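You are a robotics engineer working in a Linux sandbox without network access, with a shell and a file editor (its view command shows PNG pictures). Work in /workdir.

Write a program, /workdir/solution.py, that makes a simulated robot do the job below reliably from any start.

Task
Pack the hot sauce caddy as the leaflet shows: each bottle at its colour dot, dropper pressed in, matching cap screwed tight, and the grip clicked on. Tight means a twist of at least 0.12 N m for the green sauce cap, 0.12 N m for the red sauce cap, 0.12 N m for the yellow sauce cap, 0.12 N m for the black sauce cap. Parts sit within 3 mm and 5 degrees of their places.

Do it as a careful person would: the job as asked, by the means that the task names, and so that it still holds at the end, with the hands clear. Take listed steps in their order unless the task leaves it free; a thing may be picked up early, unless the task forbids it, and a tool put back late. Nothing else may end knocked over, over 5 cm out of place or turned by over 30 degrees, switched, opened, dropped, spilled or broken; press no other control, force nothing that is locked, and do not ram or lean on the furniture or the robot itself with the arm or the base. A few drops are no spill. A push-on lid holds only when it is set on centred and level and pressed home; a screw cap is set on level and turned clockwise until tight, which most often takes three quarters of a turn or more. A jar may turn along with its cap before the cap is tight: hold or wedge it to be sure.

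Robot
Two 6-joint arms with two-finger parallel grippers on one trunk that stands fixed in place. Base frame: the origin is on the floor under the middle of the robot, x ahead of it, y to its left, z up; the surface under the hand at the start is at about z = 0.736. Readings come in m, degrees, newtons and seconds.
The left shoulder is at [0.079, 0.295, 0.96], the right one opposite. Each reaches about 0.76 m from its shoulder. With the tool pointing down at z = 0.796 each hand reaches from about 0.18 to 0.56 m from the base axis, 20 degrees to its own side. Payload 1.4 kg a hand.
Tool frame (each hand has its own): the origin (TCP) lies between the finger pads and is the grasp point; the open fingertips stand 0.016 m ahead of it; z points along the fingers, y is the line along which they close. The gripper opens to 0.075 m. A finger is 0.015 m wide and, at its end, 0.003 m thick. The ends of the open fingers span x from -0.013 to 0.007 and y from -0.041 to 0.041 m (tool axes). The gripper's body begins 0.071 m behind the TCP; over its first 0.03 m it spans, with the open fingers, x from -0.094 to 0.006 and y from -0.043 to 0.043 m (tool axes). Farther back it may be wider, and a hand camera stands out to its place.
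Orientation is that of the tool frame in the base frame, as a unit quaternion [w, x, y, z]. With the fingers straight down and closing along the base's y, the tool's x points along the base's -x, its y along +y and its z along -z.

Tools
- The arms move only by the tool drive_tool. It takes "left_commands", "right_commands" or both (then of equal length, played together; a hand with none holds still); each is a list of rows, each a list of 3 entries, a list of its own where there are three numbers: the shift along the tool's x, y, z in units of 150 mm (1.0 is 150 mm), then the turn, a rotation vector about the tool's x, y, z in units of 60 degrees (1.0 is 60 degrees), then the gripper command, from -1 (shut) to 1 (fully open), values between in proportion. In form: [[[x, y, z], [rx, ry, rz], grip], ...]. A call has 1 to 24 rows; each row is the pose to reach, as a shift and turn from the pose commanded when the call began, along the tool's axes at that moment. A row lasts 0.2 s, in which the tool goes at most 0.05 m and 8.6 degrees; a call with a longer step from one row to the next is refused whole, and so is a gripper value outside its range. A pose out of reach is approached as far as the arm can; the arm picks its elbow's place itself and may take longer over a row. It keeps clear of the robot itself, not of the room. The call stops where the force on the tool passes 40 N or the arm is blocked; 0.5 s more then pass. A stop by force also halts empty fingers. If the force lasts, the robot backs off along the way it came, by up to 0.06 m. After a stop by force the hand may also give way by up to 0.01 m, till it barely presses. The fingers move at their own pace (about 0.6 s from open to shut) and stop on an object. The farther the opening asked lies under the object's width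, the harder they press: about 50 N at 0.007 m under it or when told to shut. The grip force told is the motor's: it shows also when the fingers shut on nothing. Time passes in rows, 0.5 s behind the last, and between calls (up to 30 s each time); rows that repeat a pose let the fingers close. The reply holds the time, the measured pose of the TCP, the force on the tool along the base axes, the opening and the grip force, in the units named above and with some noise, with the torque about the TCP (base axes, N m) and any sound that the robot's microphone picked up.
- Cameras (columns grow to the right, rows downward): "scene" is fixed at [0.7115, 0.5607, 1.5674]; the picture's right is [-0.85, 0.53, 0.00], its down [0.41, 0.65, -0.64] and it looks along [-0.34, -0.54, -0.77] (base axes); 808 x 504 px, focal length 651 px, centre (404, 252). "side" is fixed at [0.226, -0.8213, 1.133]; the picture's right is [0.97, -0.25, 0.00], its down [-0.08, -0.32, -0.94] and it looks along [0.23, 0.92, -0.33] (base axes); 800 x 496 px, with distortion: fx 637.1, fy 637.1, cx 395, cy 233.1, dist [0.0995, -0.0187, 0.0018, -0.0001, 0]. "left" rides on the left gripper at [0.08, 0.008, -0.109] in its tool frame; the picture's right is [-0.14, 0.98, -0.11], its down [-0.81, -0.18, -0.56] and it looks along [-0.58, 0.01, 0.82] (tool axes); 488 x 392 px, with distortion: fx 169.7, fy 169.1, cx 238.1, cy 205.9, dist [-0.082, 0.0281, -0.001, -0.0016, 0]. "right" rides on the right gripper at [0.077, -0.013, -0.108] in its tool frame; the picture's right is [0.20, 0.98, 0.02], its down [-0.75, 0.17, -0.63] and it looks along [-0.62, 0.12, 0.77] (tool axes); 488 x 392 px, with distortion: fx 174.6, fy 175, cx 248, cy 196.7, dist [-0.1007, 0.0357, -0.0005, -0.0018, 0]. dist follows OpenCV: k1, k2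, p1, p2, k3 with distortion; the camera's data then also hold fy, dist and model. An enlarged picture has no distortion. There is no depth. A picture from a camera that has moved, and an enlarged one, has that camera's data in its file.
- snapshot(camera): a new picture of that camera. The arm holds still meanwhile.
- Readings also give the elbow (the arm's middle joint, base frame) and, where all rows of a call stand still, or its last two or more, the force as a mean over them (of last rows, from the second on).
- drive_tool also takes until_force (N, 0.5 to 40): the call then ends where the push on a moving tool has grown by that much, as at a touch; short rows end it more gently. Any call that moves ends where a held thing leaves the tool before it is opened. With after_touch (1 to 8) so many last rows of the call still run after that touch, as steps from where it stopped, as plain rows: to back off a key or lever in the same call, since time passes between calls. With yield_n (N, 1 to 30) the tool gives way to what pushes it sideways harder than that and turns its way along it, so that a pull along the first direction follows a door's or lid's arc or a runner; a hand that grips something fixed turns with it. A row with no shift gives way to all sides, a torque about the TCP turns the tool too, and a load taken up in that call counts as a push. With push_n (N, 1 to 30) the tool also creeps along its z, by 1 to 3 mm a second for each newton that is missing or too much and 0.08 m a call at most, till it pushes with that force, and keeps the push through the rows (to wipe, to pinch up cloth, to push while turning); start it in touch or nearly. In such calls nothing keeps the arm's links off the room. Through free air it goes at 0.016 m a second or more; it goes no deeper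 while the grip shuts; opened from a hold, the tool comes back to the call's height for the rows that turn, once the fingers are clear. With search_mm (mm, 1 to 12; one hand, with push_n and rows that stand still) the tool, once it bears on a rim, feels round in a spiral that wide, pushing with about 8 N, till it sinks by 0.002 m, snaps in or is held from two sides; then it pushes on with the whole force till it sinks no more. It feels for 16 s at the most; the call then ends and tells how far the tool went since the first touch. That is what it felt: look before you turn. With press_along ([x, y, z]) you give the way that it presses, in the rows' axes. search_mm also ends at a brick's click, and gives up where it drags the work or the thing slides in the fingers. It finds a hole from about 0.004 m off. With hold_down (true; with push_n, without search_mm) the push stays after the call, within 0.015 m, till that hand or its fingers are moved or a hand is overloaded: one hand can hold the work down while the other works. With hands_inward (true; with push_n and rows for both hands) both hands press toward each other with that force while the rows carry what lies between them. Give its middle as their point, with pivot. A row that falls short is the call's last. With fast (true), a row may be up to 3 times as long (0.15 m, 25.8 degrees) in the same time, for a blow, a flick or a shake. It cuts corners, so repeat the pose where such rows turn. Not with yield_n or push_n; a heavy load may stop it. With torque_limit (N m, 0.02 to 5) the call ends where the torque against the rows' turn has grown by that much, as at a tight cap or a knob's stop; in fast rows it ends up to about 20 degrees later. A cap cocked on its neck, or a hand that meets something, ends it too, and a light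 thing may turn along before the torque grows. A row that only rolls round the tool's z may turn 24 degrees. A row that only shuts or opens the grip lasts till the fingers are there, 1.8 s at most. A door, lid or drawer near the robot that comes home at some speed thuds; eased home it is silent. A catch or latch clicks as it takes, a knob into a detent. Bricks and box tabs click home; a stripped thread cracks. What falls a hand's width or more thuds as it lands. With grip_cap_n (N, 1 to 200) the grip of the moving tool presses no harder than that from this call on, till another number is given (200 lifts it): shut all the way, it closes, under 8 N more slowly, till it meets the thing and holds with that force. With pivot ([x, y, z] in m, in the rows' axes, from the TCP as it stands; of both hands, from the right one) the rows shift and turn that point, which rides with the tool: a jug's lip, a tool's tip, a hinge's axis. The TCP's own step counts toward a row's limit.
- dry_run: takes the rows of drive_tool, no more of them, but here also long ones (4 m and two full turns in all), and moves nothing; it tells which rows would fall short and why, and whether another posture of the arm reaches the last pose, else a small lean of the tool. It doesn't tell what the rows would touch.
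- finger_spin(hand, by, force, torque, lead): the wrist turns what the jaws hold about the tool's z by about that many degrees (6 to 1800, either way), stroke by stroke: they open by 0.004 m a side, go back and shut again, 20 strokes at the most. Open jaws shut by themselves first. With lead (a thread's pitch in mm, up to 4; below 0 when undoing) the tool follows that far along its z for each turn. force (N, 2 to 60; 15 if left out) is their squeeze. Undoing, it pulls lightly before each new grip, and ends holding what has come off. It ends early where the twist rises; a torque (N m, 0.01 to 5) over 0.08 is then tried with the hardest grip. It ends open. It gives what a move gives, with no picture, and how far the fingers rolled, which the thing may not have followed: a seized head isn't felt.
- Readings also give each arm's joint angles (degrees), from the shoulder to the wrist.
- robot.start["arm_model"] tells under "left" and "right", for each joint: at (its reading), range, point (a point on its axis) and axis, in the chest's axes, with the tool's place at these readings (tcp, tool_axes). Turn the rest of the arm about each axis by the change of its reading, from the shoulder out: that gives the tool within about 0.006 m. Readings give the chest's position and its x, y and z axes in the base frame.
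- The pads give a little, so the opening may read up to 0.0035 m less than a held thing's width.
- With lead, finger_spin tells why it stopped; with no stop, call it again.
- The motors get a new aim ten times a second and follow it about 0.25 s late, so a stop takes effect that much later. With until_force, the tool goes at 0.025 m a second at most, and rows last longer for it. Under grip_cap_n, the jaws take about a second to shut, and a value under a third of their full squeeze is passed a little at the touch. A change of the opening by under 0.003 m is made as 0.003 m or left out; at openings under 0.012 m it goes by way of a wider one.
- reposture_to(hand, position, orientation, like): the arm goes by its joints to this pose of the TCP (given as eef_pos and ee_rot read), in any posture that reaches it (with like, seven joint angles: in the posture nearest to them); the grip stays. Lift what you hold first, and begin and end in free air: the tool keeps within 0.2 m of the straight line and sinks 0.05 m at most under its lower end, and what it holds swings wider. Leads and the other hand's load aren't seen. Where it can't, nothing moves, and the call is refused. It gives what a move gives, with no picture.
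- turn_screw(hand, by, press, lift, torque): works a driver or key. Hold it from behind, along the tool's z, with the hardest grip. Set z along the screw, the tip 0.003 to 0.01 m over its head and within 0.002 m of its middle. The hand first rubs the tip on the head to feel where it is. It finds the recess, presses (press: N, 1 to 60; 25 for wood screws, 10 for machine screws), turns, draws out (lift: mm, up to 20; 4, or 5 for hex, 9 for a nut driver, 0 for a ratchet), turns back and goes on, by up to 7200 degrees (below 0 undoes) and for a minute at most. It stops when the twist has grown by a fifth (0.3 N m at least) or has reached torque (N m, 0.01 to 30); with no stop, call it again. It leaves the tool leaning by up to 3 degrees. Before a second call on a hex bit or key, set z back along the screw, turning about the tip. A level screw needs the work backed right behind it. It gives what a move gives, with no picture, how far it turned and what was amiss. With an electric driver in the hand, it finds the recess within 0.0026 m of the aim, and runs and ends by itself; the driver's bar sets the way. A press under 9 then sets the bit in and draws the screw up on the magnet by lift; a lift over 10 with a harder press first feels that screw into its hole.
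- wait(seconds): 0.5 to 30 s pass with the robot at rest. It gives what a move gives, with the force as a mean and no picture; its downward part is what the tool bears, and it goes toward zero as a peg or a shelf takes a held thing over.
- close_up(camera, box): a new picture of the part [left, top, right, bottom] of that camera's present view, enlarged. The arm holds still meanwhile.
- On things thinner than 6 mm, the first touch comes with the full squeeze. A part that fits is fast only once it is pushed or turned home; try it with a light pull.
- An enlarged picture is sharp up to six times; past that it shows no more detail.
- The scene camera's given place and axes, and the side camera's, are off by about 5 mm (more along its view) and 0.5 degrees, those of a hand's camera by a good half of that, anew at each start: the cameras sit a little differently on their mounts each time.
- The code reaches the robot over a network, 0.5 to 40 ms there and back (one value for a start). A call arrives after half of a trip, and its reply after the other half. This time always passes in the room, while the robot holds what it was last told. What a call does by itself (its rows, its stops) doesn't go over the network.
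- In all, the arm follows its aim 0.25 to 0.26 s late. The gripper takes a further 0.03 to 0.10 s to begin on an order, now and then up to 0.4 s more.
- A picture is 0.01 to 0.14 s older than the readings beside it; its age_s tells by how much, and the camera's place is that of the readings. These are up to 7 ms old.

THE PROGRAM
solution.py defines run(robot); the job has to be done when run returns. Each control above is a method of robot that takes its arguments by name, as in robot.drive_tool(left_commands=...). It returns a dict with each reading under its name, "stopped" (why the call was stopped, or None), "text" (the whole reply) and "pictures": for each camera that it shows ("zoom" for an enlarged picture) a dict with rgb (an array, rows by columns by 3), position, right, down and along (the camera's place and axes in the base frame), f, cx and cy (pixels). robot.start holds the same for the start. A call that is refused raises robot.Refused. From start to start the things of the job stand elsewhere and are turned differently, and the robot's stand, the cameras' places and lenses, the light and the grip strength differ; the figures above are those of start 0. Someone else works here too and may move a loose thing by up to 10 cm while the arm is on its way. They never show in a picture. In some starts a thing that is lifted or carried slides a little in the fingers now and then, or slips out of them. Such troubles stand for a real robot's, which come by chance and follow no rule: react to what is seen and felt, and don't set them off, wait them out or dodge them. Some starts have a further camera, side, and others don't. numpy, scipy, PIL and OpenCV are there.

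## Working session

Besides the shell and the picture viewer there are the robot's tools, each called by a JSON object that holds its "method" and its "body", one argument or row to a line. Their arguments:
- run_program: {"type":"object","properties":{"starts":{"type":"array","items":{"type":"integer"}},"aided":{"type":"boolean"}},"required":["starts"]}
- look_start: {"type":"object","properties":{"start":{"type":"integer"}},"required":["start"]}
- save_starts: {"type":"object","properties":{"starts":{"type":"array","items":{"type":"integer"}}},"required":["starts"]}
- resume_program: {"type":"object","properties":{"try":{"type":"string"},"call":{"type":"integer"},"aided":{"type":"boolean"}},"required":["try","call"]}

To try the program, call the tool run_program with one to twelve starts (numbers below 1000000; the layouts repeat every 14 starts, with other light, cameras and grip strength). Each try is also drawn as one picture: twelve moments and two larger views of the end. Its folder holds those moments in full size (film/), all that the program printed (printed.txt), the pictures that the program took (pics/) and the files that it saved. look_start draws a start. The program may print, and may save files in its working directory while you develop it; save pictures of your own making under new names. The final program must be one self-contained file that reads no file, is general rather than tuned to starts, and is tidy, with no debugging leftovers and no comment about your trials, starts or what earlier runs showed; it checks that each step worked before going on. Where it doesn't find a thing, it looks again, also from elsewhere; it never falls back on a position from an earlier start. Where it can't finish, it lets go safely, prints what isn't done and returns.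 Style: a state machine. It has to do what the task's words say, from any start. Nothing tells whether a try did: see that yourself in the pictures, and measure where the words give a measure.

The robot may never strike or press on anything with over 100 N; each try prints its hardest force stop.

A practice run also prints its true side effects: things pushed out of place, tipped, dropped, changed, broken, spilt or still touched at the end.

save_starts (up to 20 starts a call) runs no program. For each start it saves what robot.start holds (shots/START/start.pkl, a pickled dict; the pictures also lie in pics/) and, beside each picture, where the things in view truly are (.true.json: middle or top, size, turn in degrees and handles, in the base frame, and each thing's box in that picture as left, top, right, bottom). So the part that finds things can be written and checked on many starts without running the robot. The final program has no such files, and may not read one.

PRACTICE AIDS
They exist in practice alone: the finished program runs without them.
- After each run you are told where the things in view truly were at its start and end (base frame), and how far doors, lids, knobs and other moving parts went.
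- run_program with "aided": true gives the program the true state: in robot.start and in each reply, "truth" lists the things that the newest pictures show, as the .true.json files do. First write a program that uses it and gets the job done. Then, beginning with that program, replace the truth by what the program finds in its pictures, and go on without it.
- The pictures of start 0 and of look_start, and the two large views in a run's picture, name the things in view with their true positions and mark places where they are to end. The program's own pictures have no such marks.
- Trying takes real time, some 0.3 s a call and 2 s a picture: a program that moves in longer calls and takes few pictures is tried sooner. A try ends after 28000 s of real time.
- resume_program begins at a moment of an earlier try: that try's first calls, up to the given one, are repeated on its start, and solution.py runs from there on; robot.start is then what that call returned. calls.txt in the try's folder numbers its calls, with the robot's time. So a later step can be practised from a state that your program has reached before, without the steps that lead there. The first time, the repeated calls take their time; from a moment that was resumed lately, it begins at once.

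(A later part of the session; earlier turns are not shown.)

View /workdir/tmp/a.png

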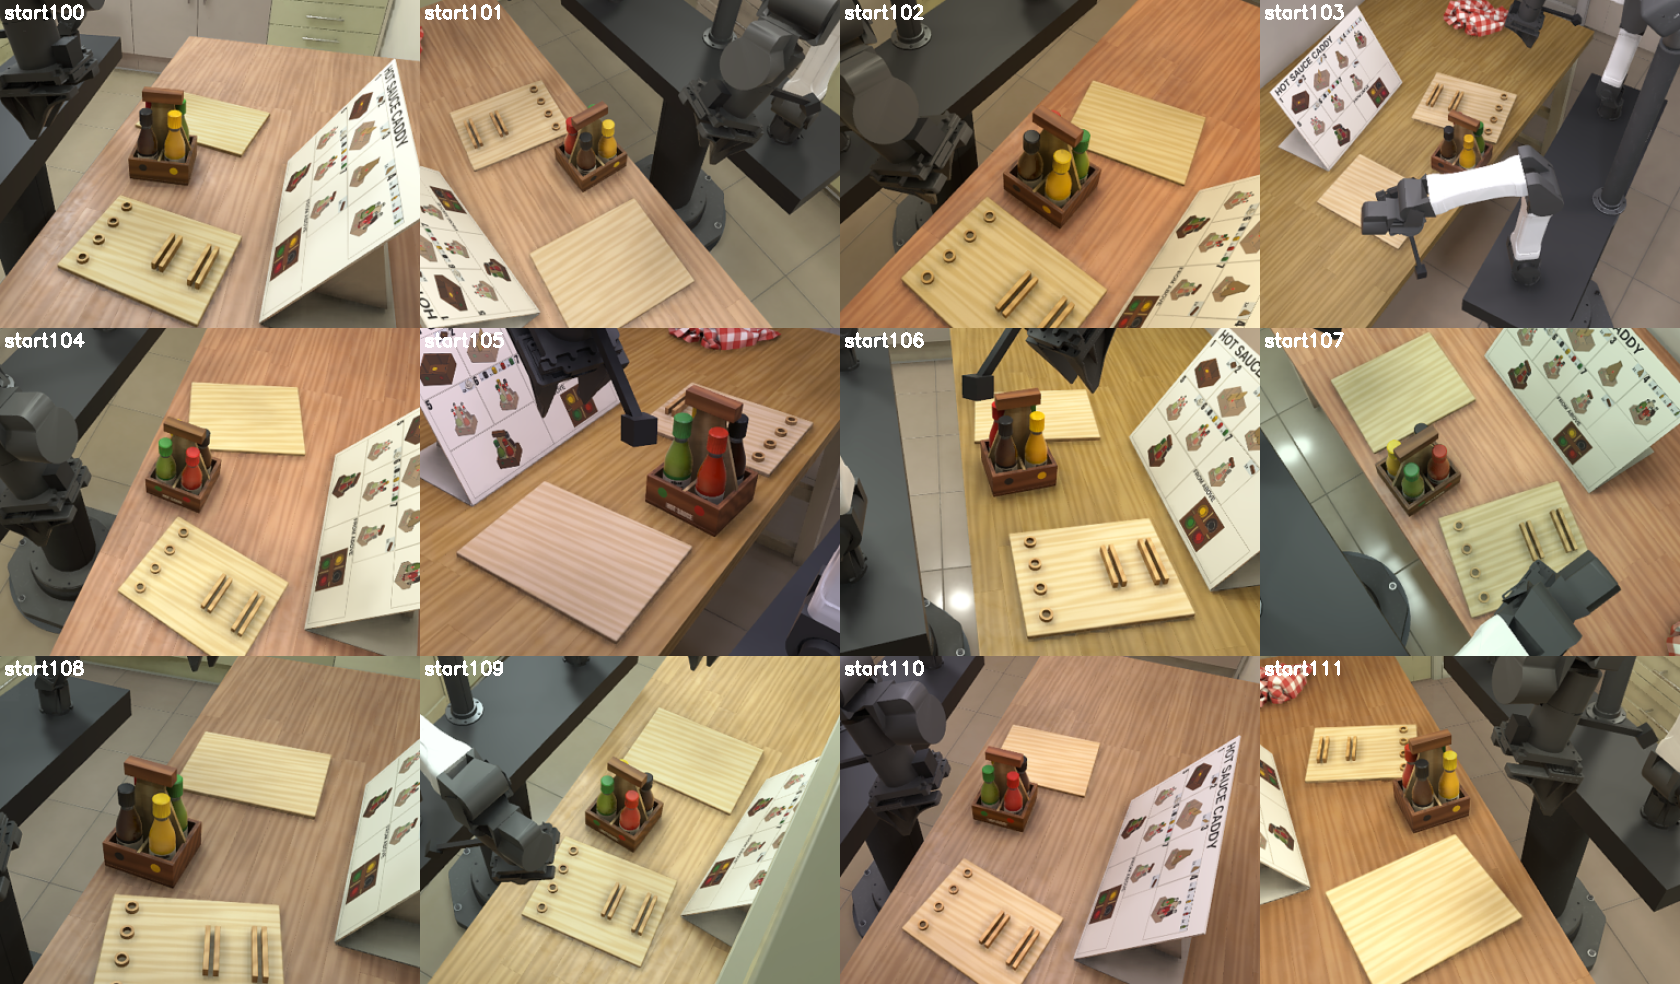

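{"method": "run_program", "body": {
  "starts": [112,113,117,119,124,125],
  "aided": false
}}

```text
start 112: the program ran to its end; ended at 1908 s after 2088 calls; force stops 0; side effects: none; picture: runs/054_start112/film.png
truly, at the start (base frame, m): sauce caddy middle [0.558, 0.03, 0.762], turned -17.0 degrees; low divider middle [0.569, -0.201, 0.767], turned 104.0 degrees; tall divider middle [0.617, -0.18, 0.829], turned 103.0 degrees; green sauce bottle middle [0.445, 0.283, 0.811], turned 23.0 degrees; red sauce bottle middle [0.43, 0.204, 0.811], turned 142.0 degrees; yellow sauce bottle middle [0.557, 0.163, 0.811], turned -61.0 degrees; black sauce bottle middle [0.575, 0.261, 0.811], turned 97.0 degrees; caddy grip middle [0.489, -0.159, 0.756], turned -138.0 degrees; dropper insert middle [0.422, -0.325, 0.744], turned -19.0 degrees; green sauce cap middle [0.352, 0.278, 0.76], turned -94.0 degrees; dropper insert middle [0.383, -0.287, 0.744], turned -66.0 degrees; red sauce cap middle [0.381, 0.375, 0.75], turned -63.0 degrees; dropper insert middle [0.552, -0.295, 0.753], turned -171.0 degrees; yellow sauce cap middle [0.368, 0.182, 0.76], turned -41.0 degrees; dropper insert middle [0.598, -0.323, 0.744], turned 120.0 degrees; black sauce cap middle [0.338, 0.138, 0.76], turned -128.0 degrees
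truly, at the end (base frame, m): sauce caddy middle [0.389, -0.001, 0.762], turned 0.0 degrees; low divider middle [0.389, -0.002, 0.764], turned -90.0 degrees; tall divider middle [0.389, -0.001, 0.826], turned 180.0 degrees; green sauce bottle middle [0.359, -0.026, 0.808], turned -79.0 degrees; red sauce bottle middle [0.418, -0.028, 0.808], turned 106.0 degrees; yellow sauce bottle middle [0.359, 0.026, 0.808], turned -114.0 degrees; black sauce bottle middle [0.419, 0.025, 0.808], turned -3.0 degrees; caddy grip middle [0.389, -0.001, 0.909], turned 180.0 degrees; dropper insert middle [0.359, -0.026, 0.876], turned -59.0 degrees; green sauce cap middle [0.359, -0.026, 0.874], turned -81.0 degrees; dropper insert middle [0.359, 0.026, 0.876], turned -22.0 degrees; red sauce cap middle [0.418, -0.028, 0.874], turned -69.0 degrees; dropper insert middle [0.419, 0.025, 0.876], turned -133.0 degrees; yellow sauce cap middle [0.359, 0.026, 0.874], turned 17.0 degrees; dropper insert middle [0.418, -0.028, 0.876], turned 146.0 degrees; black sauce cap middle [0.419, 0.025, 0.874], turned -39.0 degrees
The caddy is packed.

start 113: the program ran to its end; ended at 1888 s after 2053 calls; force stops 0; side effects: none; picture: runs/054_start113/film.png
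truly, at the start (base frame, m): sauce caddy middle [0.594, -0.051, 0.766], turned -94.0 degrees; low divider middle [0.541, -0.249, 0.772], turned 77.0 degrees; tall divider middle [0.581, -0.276, 0.833], turned 76.0 degrees; green sauce bottle middle [0.49, 0.128, 0.815], turned 137.0 degrees; red sauce bottle middle [0.619, 0.187, 0.815], turned 132.0 degrees; yellow sauce bottle middle [0.468, 0.243, 0.815], turned -8.0 degrees; black sauce bottle middle [0.568, 0.28, 0.815], turned -179.0 degrees; caddy grip middle [0.475, -0.194, 0.761], turned 161.0 degrees; dropper insert middle [0.474, -0.31, 0.758], turned -35.0 degrees; green sauce cap middle [0.374, 0.137, 0.765], turned -177.0 degrees; dropper insert middle [0.608, -0.377, 0.75], turned -142.0 degrees; red sauce cap middle [0.37, 0.292, 0.765], turned -127.0 degrees; dropper insert middle [0.509, -0.399, 0.749], turned -166.0 degrees; yellow sauce cap middle [0.413, 0.105, 0.765], turned -81.0 degrees; dropper insert middle [0.38, -0.298, 0.758], turned 72.0 degrees; black sauce cap middle [0.433, 0.195, 0.765], turned 97.0 degrees
truly, at the end (base frame, m): sauce caddy middle [0.387, -0.029, 0.766], turned -1.0 degrees; low divider middle [0.387, -0.029, 0.769], turned 89.0 degrees; tall divider middle [0.387, -0.029, 0.83], turned 179.0 degrees; green sauce bottle middle [0.358, -0.053, 0.812], turned 48.0 degrees; red sauce bottle middle [0.416, -0.055, 0.812], turned 167.0 degrees; yellow sauce bottle middle [0.359, -0.002, 0.812], turned -72.0 degrees; black sauce bottle middle [0.415, -0.002, 0.812], turned 89.0 degrees; caddy grip middle [0.387, -0.029, 0.913], turned 179.0 degrees; dropper insert middle [0.359, -0.002, 0.88], turned 50.0 degrees; green sauce cap middle [0.358, -0.053, 0.877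], turned 156.0 degrees; dropper insert middle [0.415, -0.002, 0.88], turned -62.0 degrees; red sauce cap middle [0.416, -0.055, 0.877], turned -132.0 degrees; dropper insert middle [0.358, -0.053, 0.88], turned -146.0 degrees; yellow sauce cap middle [0.359, -0.002, 0.877], turned -67.0 degrees; dropper insert middle [0.416, -0.055, 0.88], turned 36.0 degrees; black sauce cap middle [0.415, -0.002, 0.878], turned -155.0 degrees
CAPS: the black cap isn't where it was
The caddy is packed.

start 117: the program ran to its end; ended at 2208 s after 2462 calls; force stops 0; side effects: none; picture: runs/054_start117/film.png
truly, at the start (base frame, m): sauce caddy middle [0.528, 0.037, 0.775], turned -79.0 degrees; low divider middle [0.516, -0.196, 0.78], turned 98.0 degrees; tall divider middle [0.567, -0.187, 0.849], turned 105.0 degrees; green sauce bottle middle [0.658, 0.291, 0.829], turned -67.0 degrees; red sauce bottle middle [0.581, 0.171, 0.829], turned 149.0 degrees; yellow sauce bottle middle [0.67, 0.166, 0.829], turned -131.0 degrees; black sauce bottle middle [0.528, 0.265, 0.829], turned 100.0 degrees; caddy grip middle [0.45, -0.224, 0.769], turned -115.0 degrees; dropper insert middle [0.561, -0.096, 0.765], turned 110.0 degrees; green sauce cap middle [0.358, 0.242, 0.76], turned -93.0 degrees; dropper insert middle [0.49, -0.34, 0.755], turned -64.0 degrees; red sauce cap middle [0.444, 0.432, 0.762], turned 7.0 degrees; dropper insert middle [0.487, -0.277, 0.765], turned -160.0 degrees; yellow sauce cap middle [0.455, 0.217, 0.772], turned -51.0 degrees; dropper insert middle [0.356, -0.258, 0.765], turned -99.0 degrees; black sauce cap middle [0.398, 0.281, 0.772], turned -123.0 degrees
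truly, at the end (base frame, m): sauce caddy middle [0.397, 0.006, 0.775], turned 0.0 degrees; low divider middle [0.397, 0.006, 0.777], turned -90.0 degrees; tall divider middle [0.397, 0.006, 0.846], turned 180.0 degrees; green sauce bottle middle [0.364, -0.022, 0.826], turned -45.0 degrees; red sauce bottle middle [0.429, -0.022, 0.826], turned 109.0 degrees; yellow sauce bottle middle [0.364, 0.036, 0.826], turned 162.0 degrees; black sauce bottle middle [0.43, 0.035, 0.826], turned 168.0 degrees; caddy grip middle [0.397, 0.006, 0.939], turned 180.0 degrees; dropper insert middle [0.43, 0.035, 0.902], turned 144.0 degrees; green sauce cap middle [0.364, -0.022, 0.899], turned -117.0 degrees; dropper insert middle [0.364, -0.022, 0.902], turned -51.0 degrees; red sauce cap middle [0.429, -0.022, 0.899], turned 44.0 degrees; dropper insert middle [0.364, 0.036, 0.902], turned -105.0 degrees; yellow sauce cap middle [0.364, 0.036, 0.899], turned 44.0 degrees; dropper insert middle [0.429, -0.022, 0.902], turned -105.0 degrees; black sauce cap middle [0.43, 0.035, 0.899], turned 36.0 degrees
CAPS: the yellow cap isn't where it was
TIGHTEN: something holds the right hand back
The caddy is packed.

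start 119: the program ran to its end; ended at 2128 s after 2227 calls; force stops 0; side effects: none; picture: runs/054_start119/film.png
truly, at the start (base frame, m): sauce caddy middle [0.487, -0.014, 0.777], turned 140.0 degrees; low divider middle [0.504, -0.229, 0.783], turned 94.0 degrees; tall divider middle [0.575, -0.224, 0.849], turned 94.0 degrees; green sauce bottle middle [0.446, 0.288, 0.829], turned 132.0 degrees; red sauce bottle middle [0.469, 0.149, 0.829], turned 14.0 degrees; yellow sauce bottle middle [0.684, 0.357, 0.769], turned -83.0 degrees; black sauce bottle middle [0.587, 0.204, 0.829], turned 88.0 degrees; caddy grip middle [0.428, -0.177, 0.772], turned 42.0 degrees; dropper insert middle [0.367, -0.163, 0.771], turned -134.0 degrees; green sauce cap middle [0.383, 0.126, 0.774], turned -92.0 degrees; dropper insert middle [0.445, -0.331, 0.768], turned -32.0 degrees; red sauce cap middle [0.402, 0.415, 0.765], turned 40.0 degrees; dropper insert middle [0.543, -0.325, 0.768], turned 31.0 degrees; yellow sauce cap middle [0.353, 0.196, 0.774], turned 7.0 degrees; dropper insert middle [0.362, -0.239, 0.768], turned -174.0 degrees; black sauce cap middle [0.328, 0.233, 0.774], turned -90.0 degrees
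truly, at the end (base frame, m): sauce caddy middle [0.39, -0.002, 0.777], turned 180.0 degrees; low divider middle [0.39, -0.002, 0.78], turned 90.0 degrees; tall divider middle [0.389, -0.001, 0.846], turned 180.0 degrees; green sauce bottle middle [0.419, 0.025, 0.826], turned -163.0 degrees; red sauce bottle middle [0.358, 0.026, 0.826], turned -26.0 degrees; yellow sauce bottle middle [0.421, -0.029, 0.826], turned -54.0 degrees; black sauce bottle middle [0.359, -0.027, 0.826], turned 119.0 degrees; caddy grip middle [0.389, -0.001, 0.935], turned 0.0 degrees; dropper insert middle [0.419, 0.025, 0.899], turned -108.0 degrees; green sauce cap middle [0.419, 0.025, 0.897], turned 126.0 degrees; dropper insert middle [0.421, -0.029, 0.899], turned -13.0 degrees; red sauce cap middle [0.358, 0.026, 0.897], turned 179.0 degrees; dropper insert middle [0.359, -0.027, 0.899], turned 32.0 degrees; yellow sauce cap middle [0.421, -0.029, 0.897], turned -145.0 degrees; dropper insert middle [0.358, 0.026, 0.899], turned 138.0 degrees; black sauce cap middle [0.359, -0.027, 0.897], turned 72.0 degrees
CAPS: the yellow cap isn't where it was
The caddy is packed.

start 124: the program ran to its end; ended at 744 s after 1165 calls; force stops 0; side effects: none; picture: runs/054_start124/film.png
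truly, at the start (base frame, m): sauce caddy middle [0.424, -0.056, 0.756], turned -91.0 degrees; low divider middle [0.461, -0.317, 0.761], turned 73.0 degrees; tall divider middle [0.538, -0.343, 0.821], turned 75.0 degrees; green sauce bottle middle [0.658, 0.145, 0.748], turned 88.0 degrees; red sauce bottle middle [0.439, 0.137, 0.804], turned 7.0 degrees; yellow sauce bottle middle [0.438, 0.208, 0.804], turned 3.0 degrees; black sauce bottle middle [0.512, 0.195, 0.804], turned 24.0 degrees; caddy grip middle [0.401, -0.29, 0.751], turned 89.0 degrees; dropper insert middle [0.372, -0.358, 0.748], turned 99.0 degrees; green sauce cap middle [0.347, 0.205, 0.754], turned -158.0 degrees; dropper insert middle [0.495, -0.412, 0.748], turned -5.0 degrees; red sauce cap middle [0.436, 0.316, 0.744], turned 53.0 degrees; dropper insert middle [0.543, -0.248, 0.748], turned -24.0 degrees; yellow sauce cap middle [0.318, 0.071, 0.754], turned -148.0 degrees; dropper insert middle [0.331, -0.415, 0.739], turned -90.0 degrees; black sauce cap middle [0.351, 0.146, 0.754], turned 10.0 degrees
truly, at the end (base frame, m): sauce caddy middle [0.39, -0.025, 0.756], turned 0.0 degrees; low divider middle [0.389, -0.025, 0.758], turned 90.0 degrees; tall divider middle [0.389, -0.025, 0.818], turned 0.0 degrees; green sauce bottle middle [0.361, -0.051, 0.801], turned -25.0 degrees; red sauce bottle middle [0.418, -0.05, 0.801], turned 74.0 degrees; yellow sauce bottle middle [0.361, 0.0, 0.801], turned -53.0 degrees; black sauce bottle middle [0.419, -0.001, 0.801], turned -76.0 degrees; caddy grip middle [0.401, -0.29, 0.751], turned 89.0 degrees; dropper insert middle [0.372, -0.358, 0.748], turned 99.0 degrees; green sauce cap middle [0.347, 0.205, 0.754], turned -158.0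 degrees; dropper insert middle [0.495, -0.412, 0.748], turned -5.0 degrees; red sauce cap middle [0.436, 0.316, 0.744], turned 53.0 degrees; dropper insert middle [0.543, -0.248, 0.748], turned -24.0 degrees; yellow sauce cap middle [0.318, 0.071, 0.754], turned -148.0 degrees; dropper insert middle [0.331, -0.415, 0.739], turned -90.0 degrees; black sauce cap middle [0.351, 0.146, 0.754], turned 10.0 degrees
BOTTLES: the right arm was stopped: stopped in row 6 (right hand): the held thing left the tool; the commanded pose is now the measured one
BOTTLES: the green bottle isn't in sight
BOTTLES: the green bottle isn't in sight
BOTTLES: the green bottle isn't in sight
BOTTLES: the green bottle isn't in sight
BOTTLES: the green bottle isn't in sight
BOTTLES: the green bottle isn't in sight
BOTTLES: the green bottle has been tried too often
Not done: green bottle, grip, green cap, red cap, yellow cap, black cap, dropper, dropper, dropper, dropper

start 125: the program ran to its end; ended at 1910 s after 2120 calls; force stops 0; side effects: none; picture: runs/054_start125/film.png
truly, at the start (base frame, m): sauce caddy middle [0.535, 0.033, 0.769], turned 113.0 degrees; low divider middle [0.494, -0.229, 0.775], turned 70.0 degrees; tall divider middle [0.558, -0.252, 0.837], turned 70.0 degrees; green sauce bottle middle [0.595, 0.328, 0.82], turned 117.0 degrees; red sauce bottle middle [0.607, 0.263, 0.82], turned -64.0 degrees; yellow sauce bottle middle [0.478, 0.288, 0.82], turned -119.0 degrees; black sauce bottle middle [0.538, 0.194, 0.82], turned 159.0 degrees; caddy grip middle [0.433, -0.187, 0.764], turned 54.0 degrees; dropper insert middle [0.424, -0.287, 0.761], turned 137.0 degrees; green sauce cap middle [0.425, 0.259, 0.767], turned -170.0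 degrees; dropper insert middle [0.308, -0.319, 0.751], turned 35.0 degrees; red sauce cap middle [0.42, 0.446, 0.757], turned 170.0 degrees; dropper insert middle [0.355, -0.164, 0.761], turned 178.0 degrees; yellow sauce cap middle [0.336, 0.172, 0.757], turned -128.0 degrees; dropper insert middle [0.574, -0.304, 0.761], turned 158.0 degrees; black sauce cap middle [0.331, 0.265, 0.756], turned -76.0 degrees
truly, at the end (base frame, m): sauce caddy middle [0.386, 0.014, 0.769], turned -1.0 degrees; low divider middle [0.385, 0.014, 0.772], turned 89.0 degrees; tall divider middle [0.385, 0.014, 0.835], turned -1.0 degrees; green sauce bottle middle [0.356, -0.012, 0.816], turned 148.0 degrees; red sauce bottle middle [0.414, -0.013, 0.816], turned 46.0 degrees; yellow sauce bottle middle [0.355, 0.043, 0.816], turned 173.0 degrees; black sauce bottle middle [0.414, 0.04, 0.816], turned 67.0 degrees; caddy grip middle [0.385, 0.014, 0.92], turned -1.0 degrees; dropper insert middle [0.414, -0.013, 0.886], turned 160.0 degrees; green sauce cap middle [0.356, -0.012, 0.883], turned -147.0 degrees; dropper insert middle [0.356, -0.012, 0.886], turned 15.0 degrees; red sauce cap middle [0.414, -0.013, 0.883], turned -178.0 degrees; dropper insert middle [0.355, 0.043, 0.886], turned -155.0 degrees; yellow sauce cap middle [0.355, 0.043, 0.883], turned -61.0 degrees; dropper insert middle [0.414, 0.04, 0.886], turned -161.0 degrees; black sauce cap middle [0.414, 0.04, 0.883], turned -28.0 degrees
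The caddy is packed.
```

View /workdir/runs/054_start124/film.png

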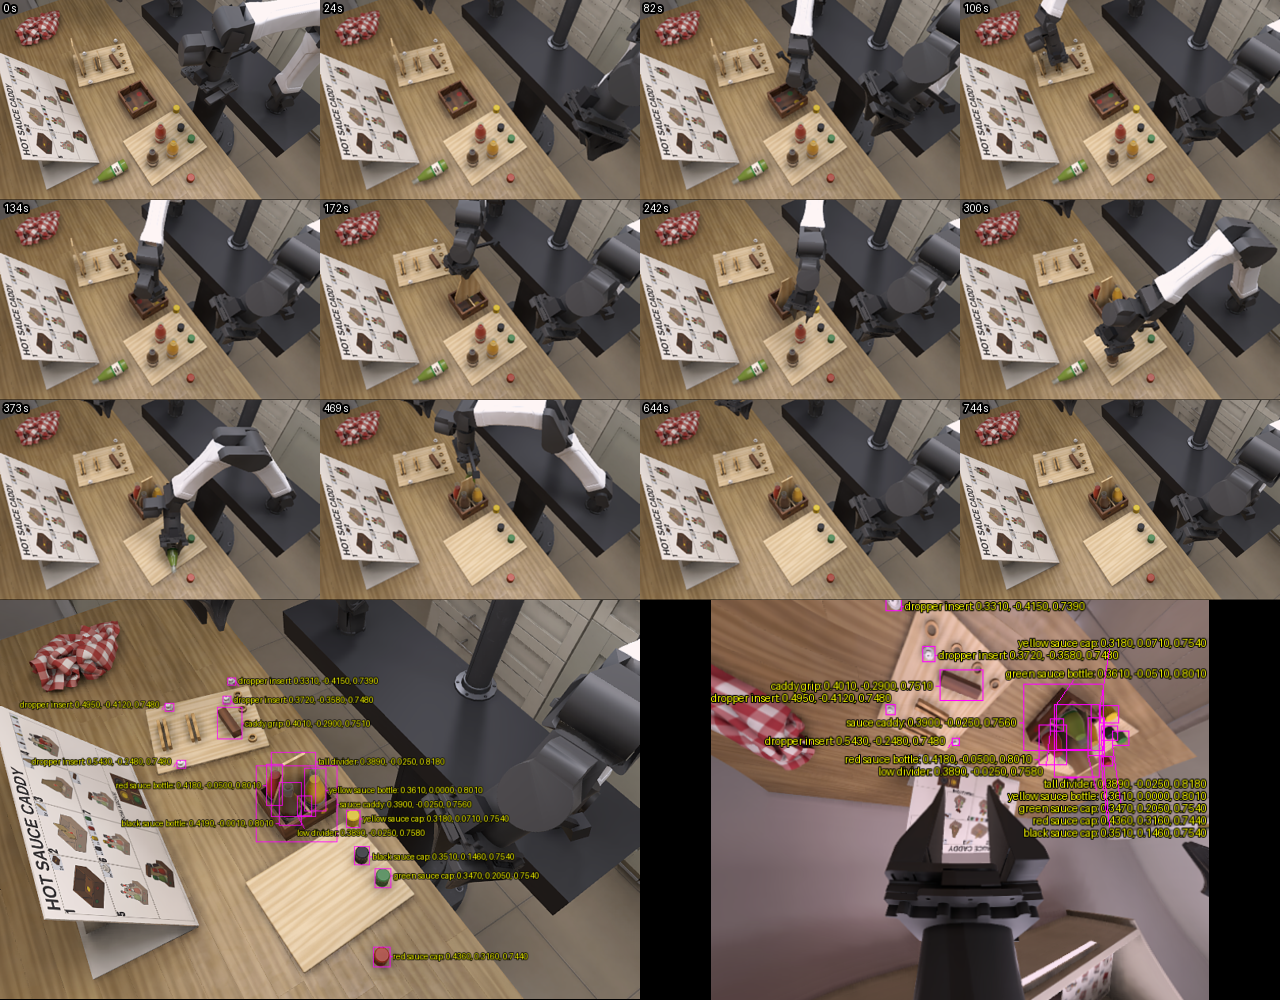

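```bash
cd /workdir; cat src/30_kit.py
```

```text
# ---------------------------------------------------------------- the kit (mm at its nominal size)

COLOURS = ("green", "red", "yellow", "black")
CELLS = ((-1, -1), (1, -1), (-1, 1), (1, 1))
FLOOR, RIM, DOT_X, DOT_Y = 7.0, 54.6, 30.5, 27.5
MOUTH, SCREWED_DOWN, HEAD_TOP, BOARD_TOP = 138.0, 124.0, 176.0, 10.0
DOTS = np.vstack([6 * circle(6) + (DOT_X, DOT_Y, FLOOR + 0.3), 4 * circle(3) @ rot(0, np.pi / 2) + (34, 60.3, 35)]) * MM


def mirrored(half):
    return half + [(-x, z) for x, z in half[::-1]]


def caddy_shape():
    x, y, inner_x, inner_y, groove, half_slot = 66, 60, 58.1, 52.1, 3.9, 3.4
    shape = Shape(5).plate(mirrored([(x, 0), (x, RIM)]), 2 * y).solid(corners((-x, x), (-y, y), (0, FLOOR)))
    for u in (-1, 1):
        shape.solid(corners((u * x, u * (inner_x + groove)), (-y, y), (0, RIM)))
        shape.solid(corners((-x, x), (u * y, u * (inner_y + groove)), (0, RIM)))
    wall = [(inner_x + groove, 0), (inner_x + groove, half_slot), (inner_x, half_slot), (inner_x, inner_y),
            (half_slot, inner_y), (half_slot, inner_y + groove), (0, inner_y + groove)]
    for cell in CELLS:
        m = np.array([*cell, 1])
        shape.solid(m * corners((inner_x, x), (half_slot, y), (0, RIM)))
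        shape.solid(m * corners((half_slot, x), (inner_y, y), (0, RIM)))
        for z in (FLOOR, RIM):
            shape.line(*[m * (*p, z) for p in wall])
        for p in wall[2:5]:
            shape.line(m * (*p, FLOOR), m * (*p, RIM))
        shape.ring(11.9, m * (DOT_X, DOT_Y, FLOOR + 0.1))
        shape.ring(8.8, m * (34, y + 0.1, 35), rot(0, np.pi / 2))
    return shape


def low_divider_shape():
    faces = (-2.95, 2.95)
    shape = Shape(3).plate(mirrored([(55.3, 0), (55.3, 45.6), (3.7, 45.6), (3.7, 22)]), 5.9)
    for u in (-1, 1):
        shape.solid(corners((u * 55.3, u * 3.7), faces, (0, 45.6)))
    return shape.solid(corners((-55.3, 55.3), faces, (0, 22)))


def tall_divider_shape():
    faces = (-2.95, 2.95)
    outline = [(3.6, 23.8), (3.6, 0), (61.3, 0), (61.3, 49.7), (24.8, 150), (24.8, HEAD_TOP)]
    shape = Shape(4).plate(mirrored(outline), 5.9)
    for u in (-1, 1):
        shape.solid(corners((u * 61.3, u * 3.6), faces, (0, 49.7)))
    shape.solid([(x, y, z) for x, z in mirrored([(61.3, 23.8)] + outline[3:5]) for y in faces])
    return shape.solid(corners((-24.8, 24.8), faces, (49.7, HEAD_TOP)))


def grip_shape():
    return Shape(3).block(83.6, 21.6, 23.4)


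def bottle_shape():
    shape = Shape(3).lathe([(20.9, 0), (21.4, 5), (21.6, 18)]).lathe([(22.2, 18), (22.2, 58)])
    shape.lathe([(21.7, 58), (21.7, 73), (19.8, 84), (12.6, 104)]).lathe([(12.6, 104), (10.6, 114.3)])
    shape.lathe([(10.5, 118), (10.5, MOUTH)], outlined=False)
    return shape.rings((21.1, 0.9), (22.2, 18), (22.2, 24.3), (22.2, 51.7), (22.2, 58), (10.6, 114.3))


def cap_shape():
    profile = [(13.9, 0), (13.9, 27.8), (12.15, 29.9)]
    return Shape(1.5).lathe(profile).rings(*profile, (11.5, 0))


def dropper_shape():
    shape = Shape(1.2).lathe([(5.4, 0), (6.9, 2.5), (6.9, 5.8)]).lathe([(10.2, 5.8), (10.2, 8.8)])
    shape.lathe([(6.4, 8.8), (6.4, 16), (4.9, 17.5)])
    return shape.rings((5.4, 0), (10.2, 5.8), (10.2, 8.8), (6.4, 16), (1.4, 17.5))


def board_shape():
    return Shape(8).block(268, 218, BOARD_TOP)


def parts_board_shape():
    shape = Shape(6).block(268, 208, BOARD_TOP)
    for x in (24, 40, 92, 108):
        shape.block(7.6, 86, 15.5, (x, BOARD_TOP))
    for y in (-75, -25, 25, 75):
        for radius in (7.2, 11):
            shape.ring(radius, (-101, y, BOARD_TOP + 8))
        shape.solid(np.vstack([10.8 * circle(12) + (-101, y, BOARD_TOP + z) for z in (0, 8)]))
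    return shape


def leaflet_shape():
    sheet = [(0, -208, 0), (0, 208, 0), (152, 208, 264), (152, -208, 264)]
    return Shape(12, scaled=False).line(*sheet, sheet[0]).solid(np.vstack([sheet, np.add(sheet, (8, 0, 0))]))


# ---------------------------------------------------------------- the robot (mm; the hand in the tool's axes)

def trunk_shape():
    return Shape(50, scaled=False).solid(corners((-100, 168), (-470, 470), (700, 878)))


def finger_shape(u):
    """One finger, from its inner face outward."""
    m = np.array([1, u, 1])
    tip, middle = corners((7, -6), (0, 3), (16,)), corners((7.5, -33), (0, 7), (-12,))
    root = corners((9, -62), (0, 20), (-40,))
    shape = Shape(2, scaled=False).solid(m * np.vstack([tip, middle])).solid(m * np.vstack([middle, root]))
    return shape.solid(m * corners((9, -93), (0, 26), (-39, -68)))


def fingers_outline(gap):
    """The edges of the fingers that their own camera sees against the room."""
    shape = Shape(2, scaled=False).solid(corners((8, -94), (-45, 45), (-62, -90)))
    for edge in ([(7.1, 2, 11.2), (7.6, 6.35, -14.9), (9.5, 18.9, -47.7)],
                 [(4, 0.2, 15.6), (-6.05, -0.2, 14.15), (-29.1, 0.4, -12.3)]):
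        for u in (-1, 1):
            shape.line(*[(x, u * (y + gap / 2), z) for x, y, z in edge])
    return shape


def palm_shape():
    shape = Shape(3, scaled=False).solid(corners((7, -94), (-44, 44), (-64, -89)))
    shape.solid(np.vstack([30 * circle(12) + (-44, 0, z) for z in (-85, -215)]))
    return shape.solid(corners((-65, -90), (-16, 16), (-85, -116)))


def wrist_shape():
    """The motors behind the hand, which don't roll with it; about the axis of the roll."""
    shape = Shape(3, scaled=False).solid(corners((-32, 32), (-34, 34), (-205, -275)))
    return shape.solid(np.vstack([33 * circle(12)[:, ::-1] + (x, 0, z) for x in (-25, -88) for z in (-177, -187)]))


def camera_shape(mount):
    """The hand camera on its stalk."""
    box = corners((-13, 13), (-13, 13), (-4, -28)) @ mount[:3, :3].T + mount[:3, 3] / MM
    section = corners((0,), (-8, 8), (-8, 8))
    stalk = np.vstack([section + box.mean(0), section + (-40, 0, box.mean(0)[2])])
    return Shape(3, scaled=False).solid(box).solid(stalk)


# ---------------------------------------------------------------- how each kind of part rests and is held

DOWN = np.diag([-1.0, 1.0, -1.0])
PAD = np.array([0.5, 0, 10]) * MM
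FINGERTIP = np.array([(7.1, 0, 11.2), (6.2, 0, 14.5), (4, 0, 15.6), (0, 0, 16), (-6, 0, 14.2)])
SLANTS = np.array([-30, -20, -10, 0, 10, 20, 30, 38, 45, 52]) * DEG


class Grasp:
    """The fingertips' place on a part (mm), the tool's slant about the closing axis, and the width held."""

    def __init__(self, point, slant, width, turn=0.0, cost=0.0, rest=np.eye(3)):
        self.point, self.slant, self.width = rest.T @ point * MM, slant, width * MM
        self.R, self.cost = rest.T @ rot(2, turn) @ DOWN @ rot(1, -slant), cost

    def tool(self, scale):
        return pose(self.R, self.point * scale - self.R @ PAD)


def from_above(x, y, lowest, width, turn=0.0, cost=0.0, slants=SLANTS, rest=np.eye(3)):
    """Grasps whose fingertips reach down to a given height on the part, as it is turned when it rests."""
    return [Grasp((x, y, lowest + ((FINGERTIP - PAD / MM) @ [np.sin(s), 0, np.cos(s)]).max()), s, width, turn,
                  cost + 1.2 * (s - 0.15) ** 2, rest) for s in slants]


def edgewise(xs, height, lowest):
    """Grasps across the height of a part that lies on its side."""
    return [grasp for x in xs for turn in (0, np.pi)
            for grasp in from_above(x, -height / 2, lowest, height, turn, 2, SLANTS[1:], lying(90, 0))]


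def from_aside(z, width, depth, turn=0.0, cost=2.0):
    """Grasps across a part's axis, for one that doesn't stand upright."""
    return [Grasp(rot(2, turn) @ [depth * np.sin(s), 0, z], s, width, turn, cost)
            for s in np.arange(-180, 180, 10) * DEG]


def lying(tilt, axis=1):
    return rot(axis, tilt * DEG)


class Kind:
    """A shape with its symmetric turns about z, and the ways it can be held and can rest.

    It is searched for in steps of its grain; its core is some points inside it that show its tint.
    If it is hollow, its mouth is some points in the opening and some on the rim round it.
    """

    def __init__(self, name, shape, turns, grain, tint, core, weight=0.0, grasps=(), rests=(), mouth=()):
        self.name, self.shape, self.weight, self.grasps, self.mouth = name, shape, weight, grasps, mouth
        self.grain, self.tint, self.core = grain * MM, tint, corners(*core) * MM
        self.round, self.turns = turns > 2, pose(rot(2, np.arange(turns) * 2 * np.pi / turns))
        self.cloud, self.height = shape.cloud(max(12 * MM, shape.radius / 9)), shape.vertices[:, 2].max()
        self.rests, self.small, self.rise = [np.eye(3), *rests], shape.radius < 0.03, 0.015 if self.round else 0.024

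    def resting(self, R, scale, middle):
        """The pose, turned by R, that has a middle point over the origin and the lowest point level with it."""
        p = -R @ middle
        p[2] = -(self.shape.vertices @ R[2]).min()
        return pose(R, p * scale)


CADDY = Kind("caddy", caddy_shape(), 2, 8, "dark wood", ((-45, 0, 45), (-40, 0, 40), (25,)), 2.6,
             [g for x in (-40, -20, 20, 40) for g in from_above(x, 56, 24, 7.9, 0, abs(x) / 100)
              + from_above(x, -56, 24, 7.9, 0, abs(x) / 100)
              + from_above(62, x * 0.85, 24, 7.9, np.pi / 2, abs(x) / 100)
              + from_above(-62, x * 0.85, 24, 7.9, np.pi / 2, abs(x) / 100)])
LOW_DIVIDER = Kind("low divider", low_divider_shape(), 2, 4.5, "pale wood", ((-40, -20, 20, 40), (0,), (33,)), 0.2,
                   [g for x, z in ((17, 23), (32, 25), (47, 28)) for u in (-1, 1)
                    for g in from_above(u * x, 0, z, 5.9, 0, (x - 17) / 60, np.r_[-38 * DEG, SLANTS, 58 * DEG])]
                   + edgewise((-18, 18), 45.6, -2), [lying(90, 0), lying(90)])
TALL_DIVIDER = Kind("tall divider", tall_divider_shape(), 2, 5.5, "pale wood", ((-15, 15), (0,), (60, 150)), 0.7,
                    from_above(0, 0, 140, 5.9) + from_above(0, 0, 152, 49.6, np.pi / 2, 0.6)
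                    + from_aside(163, 49.6, -4, np.pi / 2), [lying(90, 0)])
GRIP = Kind("grip", grip_shape(), 2, 5, "dark wood", ((-33, -11, 11, 33), (-5, 5), (14,)), 0.3,
            from_above(0, 0, 5, 21.6) + from_aside(12, 21.6, 0) + edgewise((0,), 23.4, -6),
            [lying(90, 0), lying(90), lying(180)], [corners(range(-20, 21, 5), y, (0,)) for y in ((0,), (-7, 7))])
BOTTLE = Kind("bottle", bottle_shape(), 24, 5.5, None, ((-7, 7), (-7, 7), (78, 98)), 2.2,
              from_above(0, 0, 118, 22.4, slants=np.r_[SLANTS, 60 * DEG, 68 * DEG]) + from_aside(66, 42.7, 6),
              [lying(91)])
SHOULDER_GRASPS = [Grasp((-2, 0, 109), -s * DEG, 28.5) for s in (84, 80, 75, 68, 60, 52)]
CAPPED_GRASPS = from_above(0, 0, SCREWED_DOWN + 12, 27.8)
CAP_GRASPS = from_above(0, 0, 15, 27.8, slants=np.array([0, 7, 14, 21, 28, 36, 44]) * DEG)
CAP = Kind("cap", cap_shape(), 24, 3.5, None, ((-7, 7), (-7, 7), (8, 23)), 0.05,
           from_above(0, 0, 12, 27.8) + from_aside(17, 27.8, 1), [lying(90), lying(180)])
DROPPER = Kind("dropper", dropper_shape(), 24, 2.5, "white", ((-4, 4), (-4, 4), (8, 14)), 0.02,
               from_above(0, 0, 10.8, 12.8) + from_aside(7.3, 20.4, -1), [lying(50), lying(118)])
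BOARD = Kind("board", board_shape(), 2, 10, "pale wood", ((-110, 0, 110), (-85, 85), (9,)))
PARTS_BOARD = Kind("parts board", parts_board_shape(), 1, 10, "pale wood", ((-120, 0, 120), (-90, 90), (9,)))
LEAFLET = Kind("leaflet", leaflet_shape(), 1, 16, "white", ((0,), (-200, -100, 0, 100, 200), (0,)))
LEAFLET.core = np.vstack([LEAFLET.core + share * np.array([0.152, 0, 0.264]) for share in (0.05, 0.35, 0.85)])
GROUNDED = (CADDY, BOARD, PARTS_BOARD, LEAFLET)


# The height (mm) and turn (degrees) of a seat on its base, how deep the part enters it (mm), how closely it
# is lined up for that (mm), how hard the fingers that hold it may press (N), and whether it clicks home.
Fitting = namedtuple("Fitting", "height turn depth play force clicks")
FITTINGS = {LOW_DIVIDER: Fitting(FLOOR, 90, RIM - FLOOR, 0.45, 8, False),
            TALL_DIVIDER: Fitting(FLOOR, 0, RIM - FLOOR, 0.45, 8, False),
            BOTTLE: Fitting(FLOOR, 0, RIM - FLOOR, 0.8, 0, False),
            DROPPER: Fitting(MOUTH - 5.8, 0, 5.8, 0.5, 18, True),
            CAP: Fitting(130, 0, 11, 0.5, 4, False),
            GRIP: Fitting(HEAD_TOP - 11.5, 0, 11.5, 0.4, 33, True)}


class Part(Body):
    """A thing on the table, in a hand or fitted to its base."""

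    def __init__(self, kind, frame, colour=None, base=None):
        super().__init__(kind.shape, frame)
        self.kind, self.colour, self.base, self.misses = kind, colour, base, 0
        self.place = np.array([0, 0, self.fitting.height if self.fitting else 0.0])
        self.found = self.entered = self.fitted = self.clicked = self.tight = False

    def __str__(self):
        return f"{self.colour} {self.kind.name}" if self.colour else self.kind.name

    @property
    def fitting(self):
        return FITTINGS.get(self.kind)

    @property
    def known(self):
        return self.found and (not self.entered or self.base.known)

    @property
    def done(self):
        return self.tight if self.kind is CAP else self.fitted and self.base is not None

    def rides_on(self, parts):
        """Whether the part is one of some parts, or sits on one of them."""
        return self in parts or (self.entered and self.base.rides_on(parts))

    @property
    def seat(self):
        """The pose that the part is to have on its base."""
        return self.base.pose @ pose(rot(2, self.fitting.turn * DEG), self.place * MM * self.scale)

    @property
    def releases(self):
        """The heights over its seat at which the part may be let go; the low divider slides home by itself."""
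        return np.array([0, 0.012, 0.022] if self.kind is LOW_DIVIDER and not self.entered else [0]) * self.scale

    @property
    def depth(self):
        return self.fitting.depth * MM * self.scale

    @property
    def play(self):
        """How far the part may shift unseen where it rests."""
        if self.kind in GROUNDED:
            return spread(1.5, 0.05, 0.03, 1)
        if self.kind.small and tilt_of(self.pose) > 12 * DEG:
            return spread(2, 1.5, 5, 5)
        if not self.entered:
            return spread(2, 0.3, 1.2 if self.kind in (LOW_DIVIDER, TALL_DIVIDER) else 0.2, 2)
        return {BOTTLE: spread(1.5, 0.1, 0.1, 0), TALL_DIVIDER: spread(0.3, 0.1, 0.6, 0.2)}.get(
            self.kind, spread(0.1, 0.1, 0.1, 0.1))

    def flips(self, T):
        """A pose of the part, and those turned over in which it has much the same outline."""
        middle = pose(p=self.shape.centre * self.scale)
        return T @ middle @ pose(rot(0, np.arange(0, 360, 180 if self.kind.round else 90) * DEG)) @ inv(middle)

    def spot(self):
        """The place under the part's middle on which it rests."""
        points = apply(self.sized, self.kind.cloud)
        return np.r_[points[:, :2].mean(0), points[:, 2].min()]

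    def misfit(self):
        """How far the part is from its seat: sideways, upward and in tilt."""
        T = inv(self.seat) @ self.pose
        return SimpleNamespace(aside=norm(T[:2, 3]), above=T[2, 3], tilt=tilt_of(T))

    def in_seat(self):
        """Whether the part has at least begun to enter its seat."""
        misfit = self.misfit()
        return misfit.aside < 8 * MM and -0.012 < misfit.above < self.depth and misfit.tilt < 12 * DEG
```

```bash
cd /workdir && tail -32 runs/054_start119/calls.txt | awk '{printf "%s:%s ",$1,$4}'; echo; ls runs/054_start119/pics | sort -n | tail -4; ls runs/054_start119/pics | wc -l; f=$(ls runs/054_start119/pics/*.json | sort -V | tail -1); cat $f; echo; grep -h "left the tool" -B3 runs/04[6-9]*/log.txt runs/05[01]*/log.txt | cut -c1-170 | grep -v TEXT | head -50
```

```text
2196:close_up 2197:close_up 2198:close_up 2199:close_up 2200:close_up 2201:close_up 2202:close_up 2203:close_up 2204:close_up 2205:close_up 2206:close_up 2207:close_up 2208:close_up 2209:close_up 2210:close_up 2211:close_up 2212:close_up 2213:close_up 2214:close_up 2215:close_up 2216:close_up 2217:close_up 2218:close_up 2219:close_up 2220:close_up 2221:close_up 2222:close_up 2223:close_up 2224:close_up 2225:close_up 2226:close_up 2227:close_up 
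2296_zoom.json
2296_zoom.png
2297_zoom.json
2297_zoom.png
2226
{"position": [0.0054, 0.7316, 1.2964], "right": [-0.7627, -0.6467, 0.0], "down": [-0.3218, 0.3796, -0.8674], "along": [0.5609, -0.6616, -0.4976], "f": 3085.8, "cx": -314.7, "cy": 252.2, "age_s": 0.048}
```

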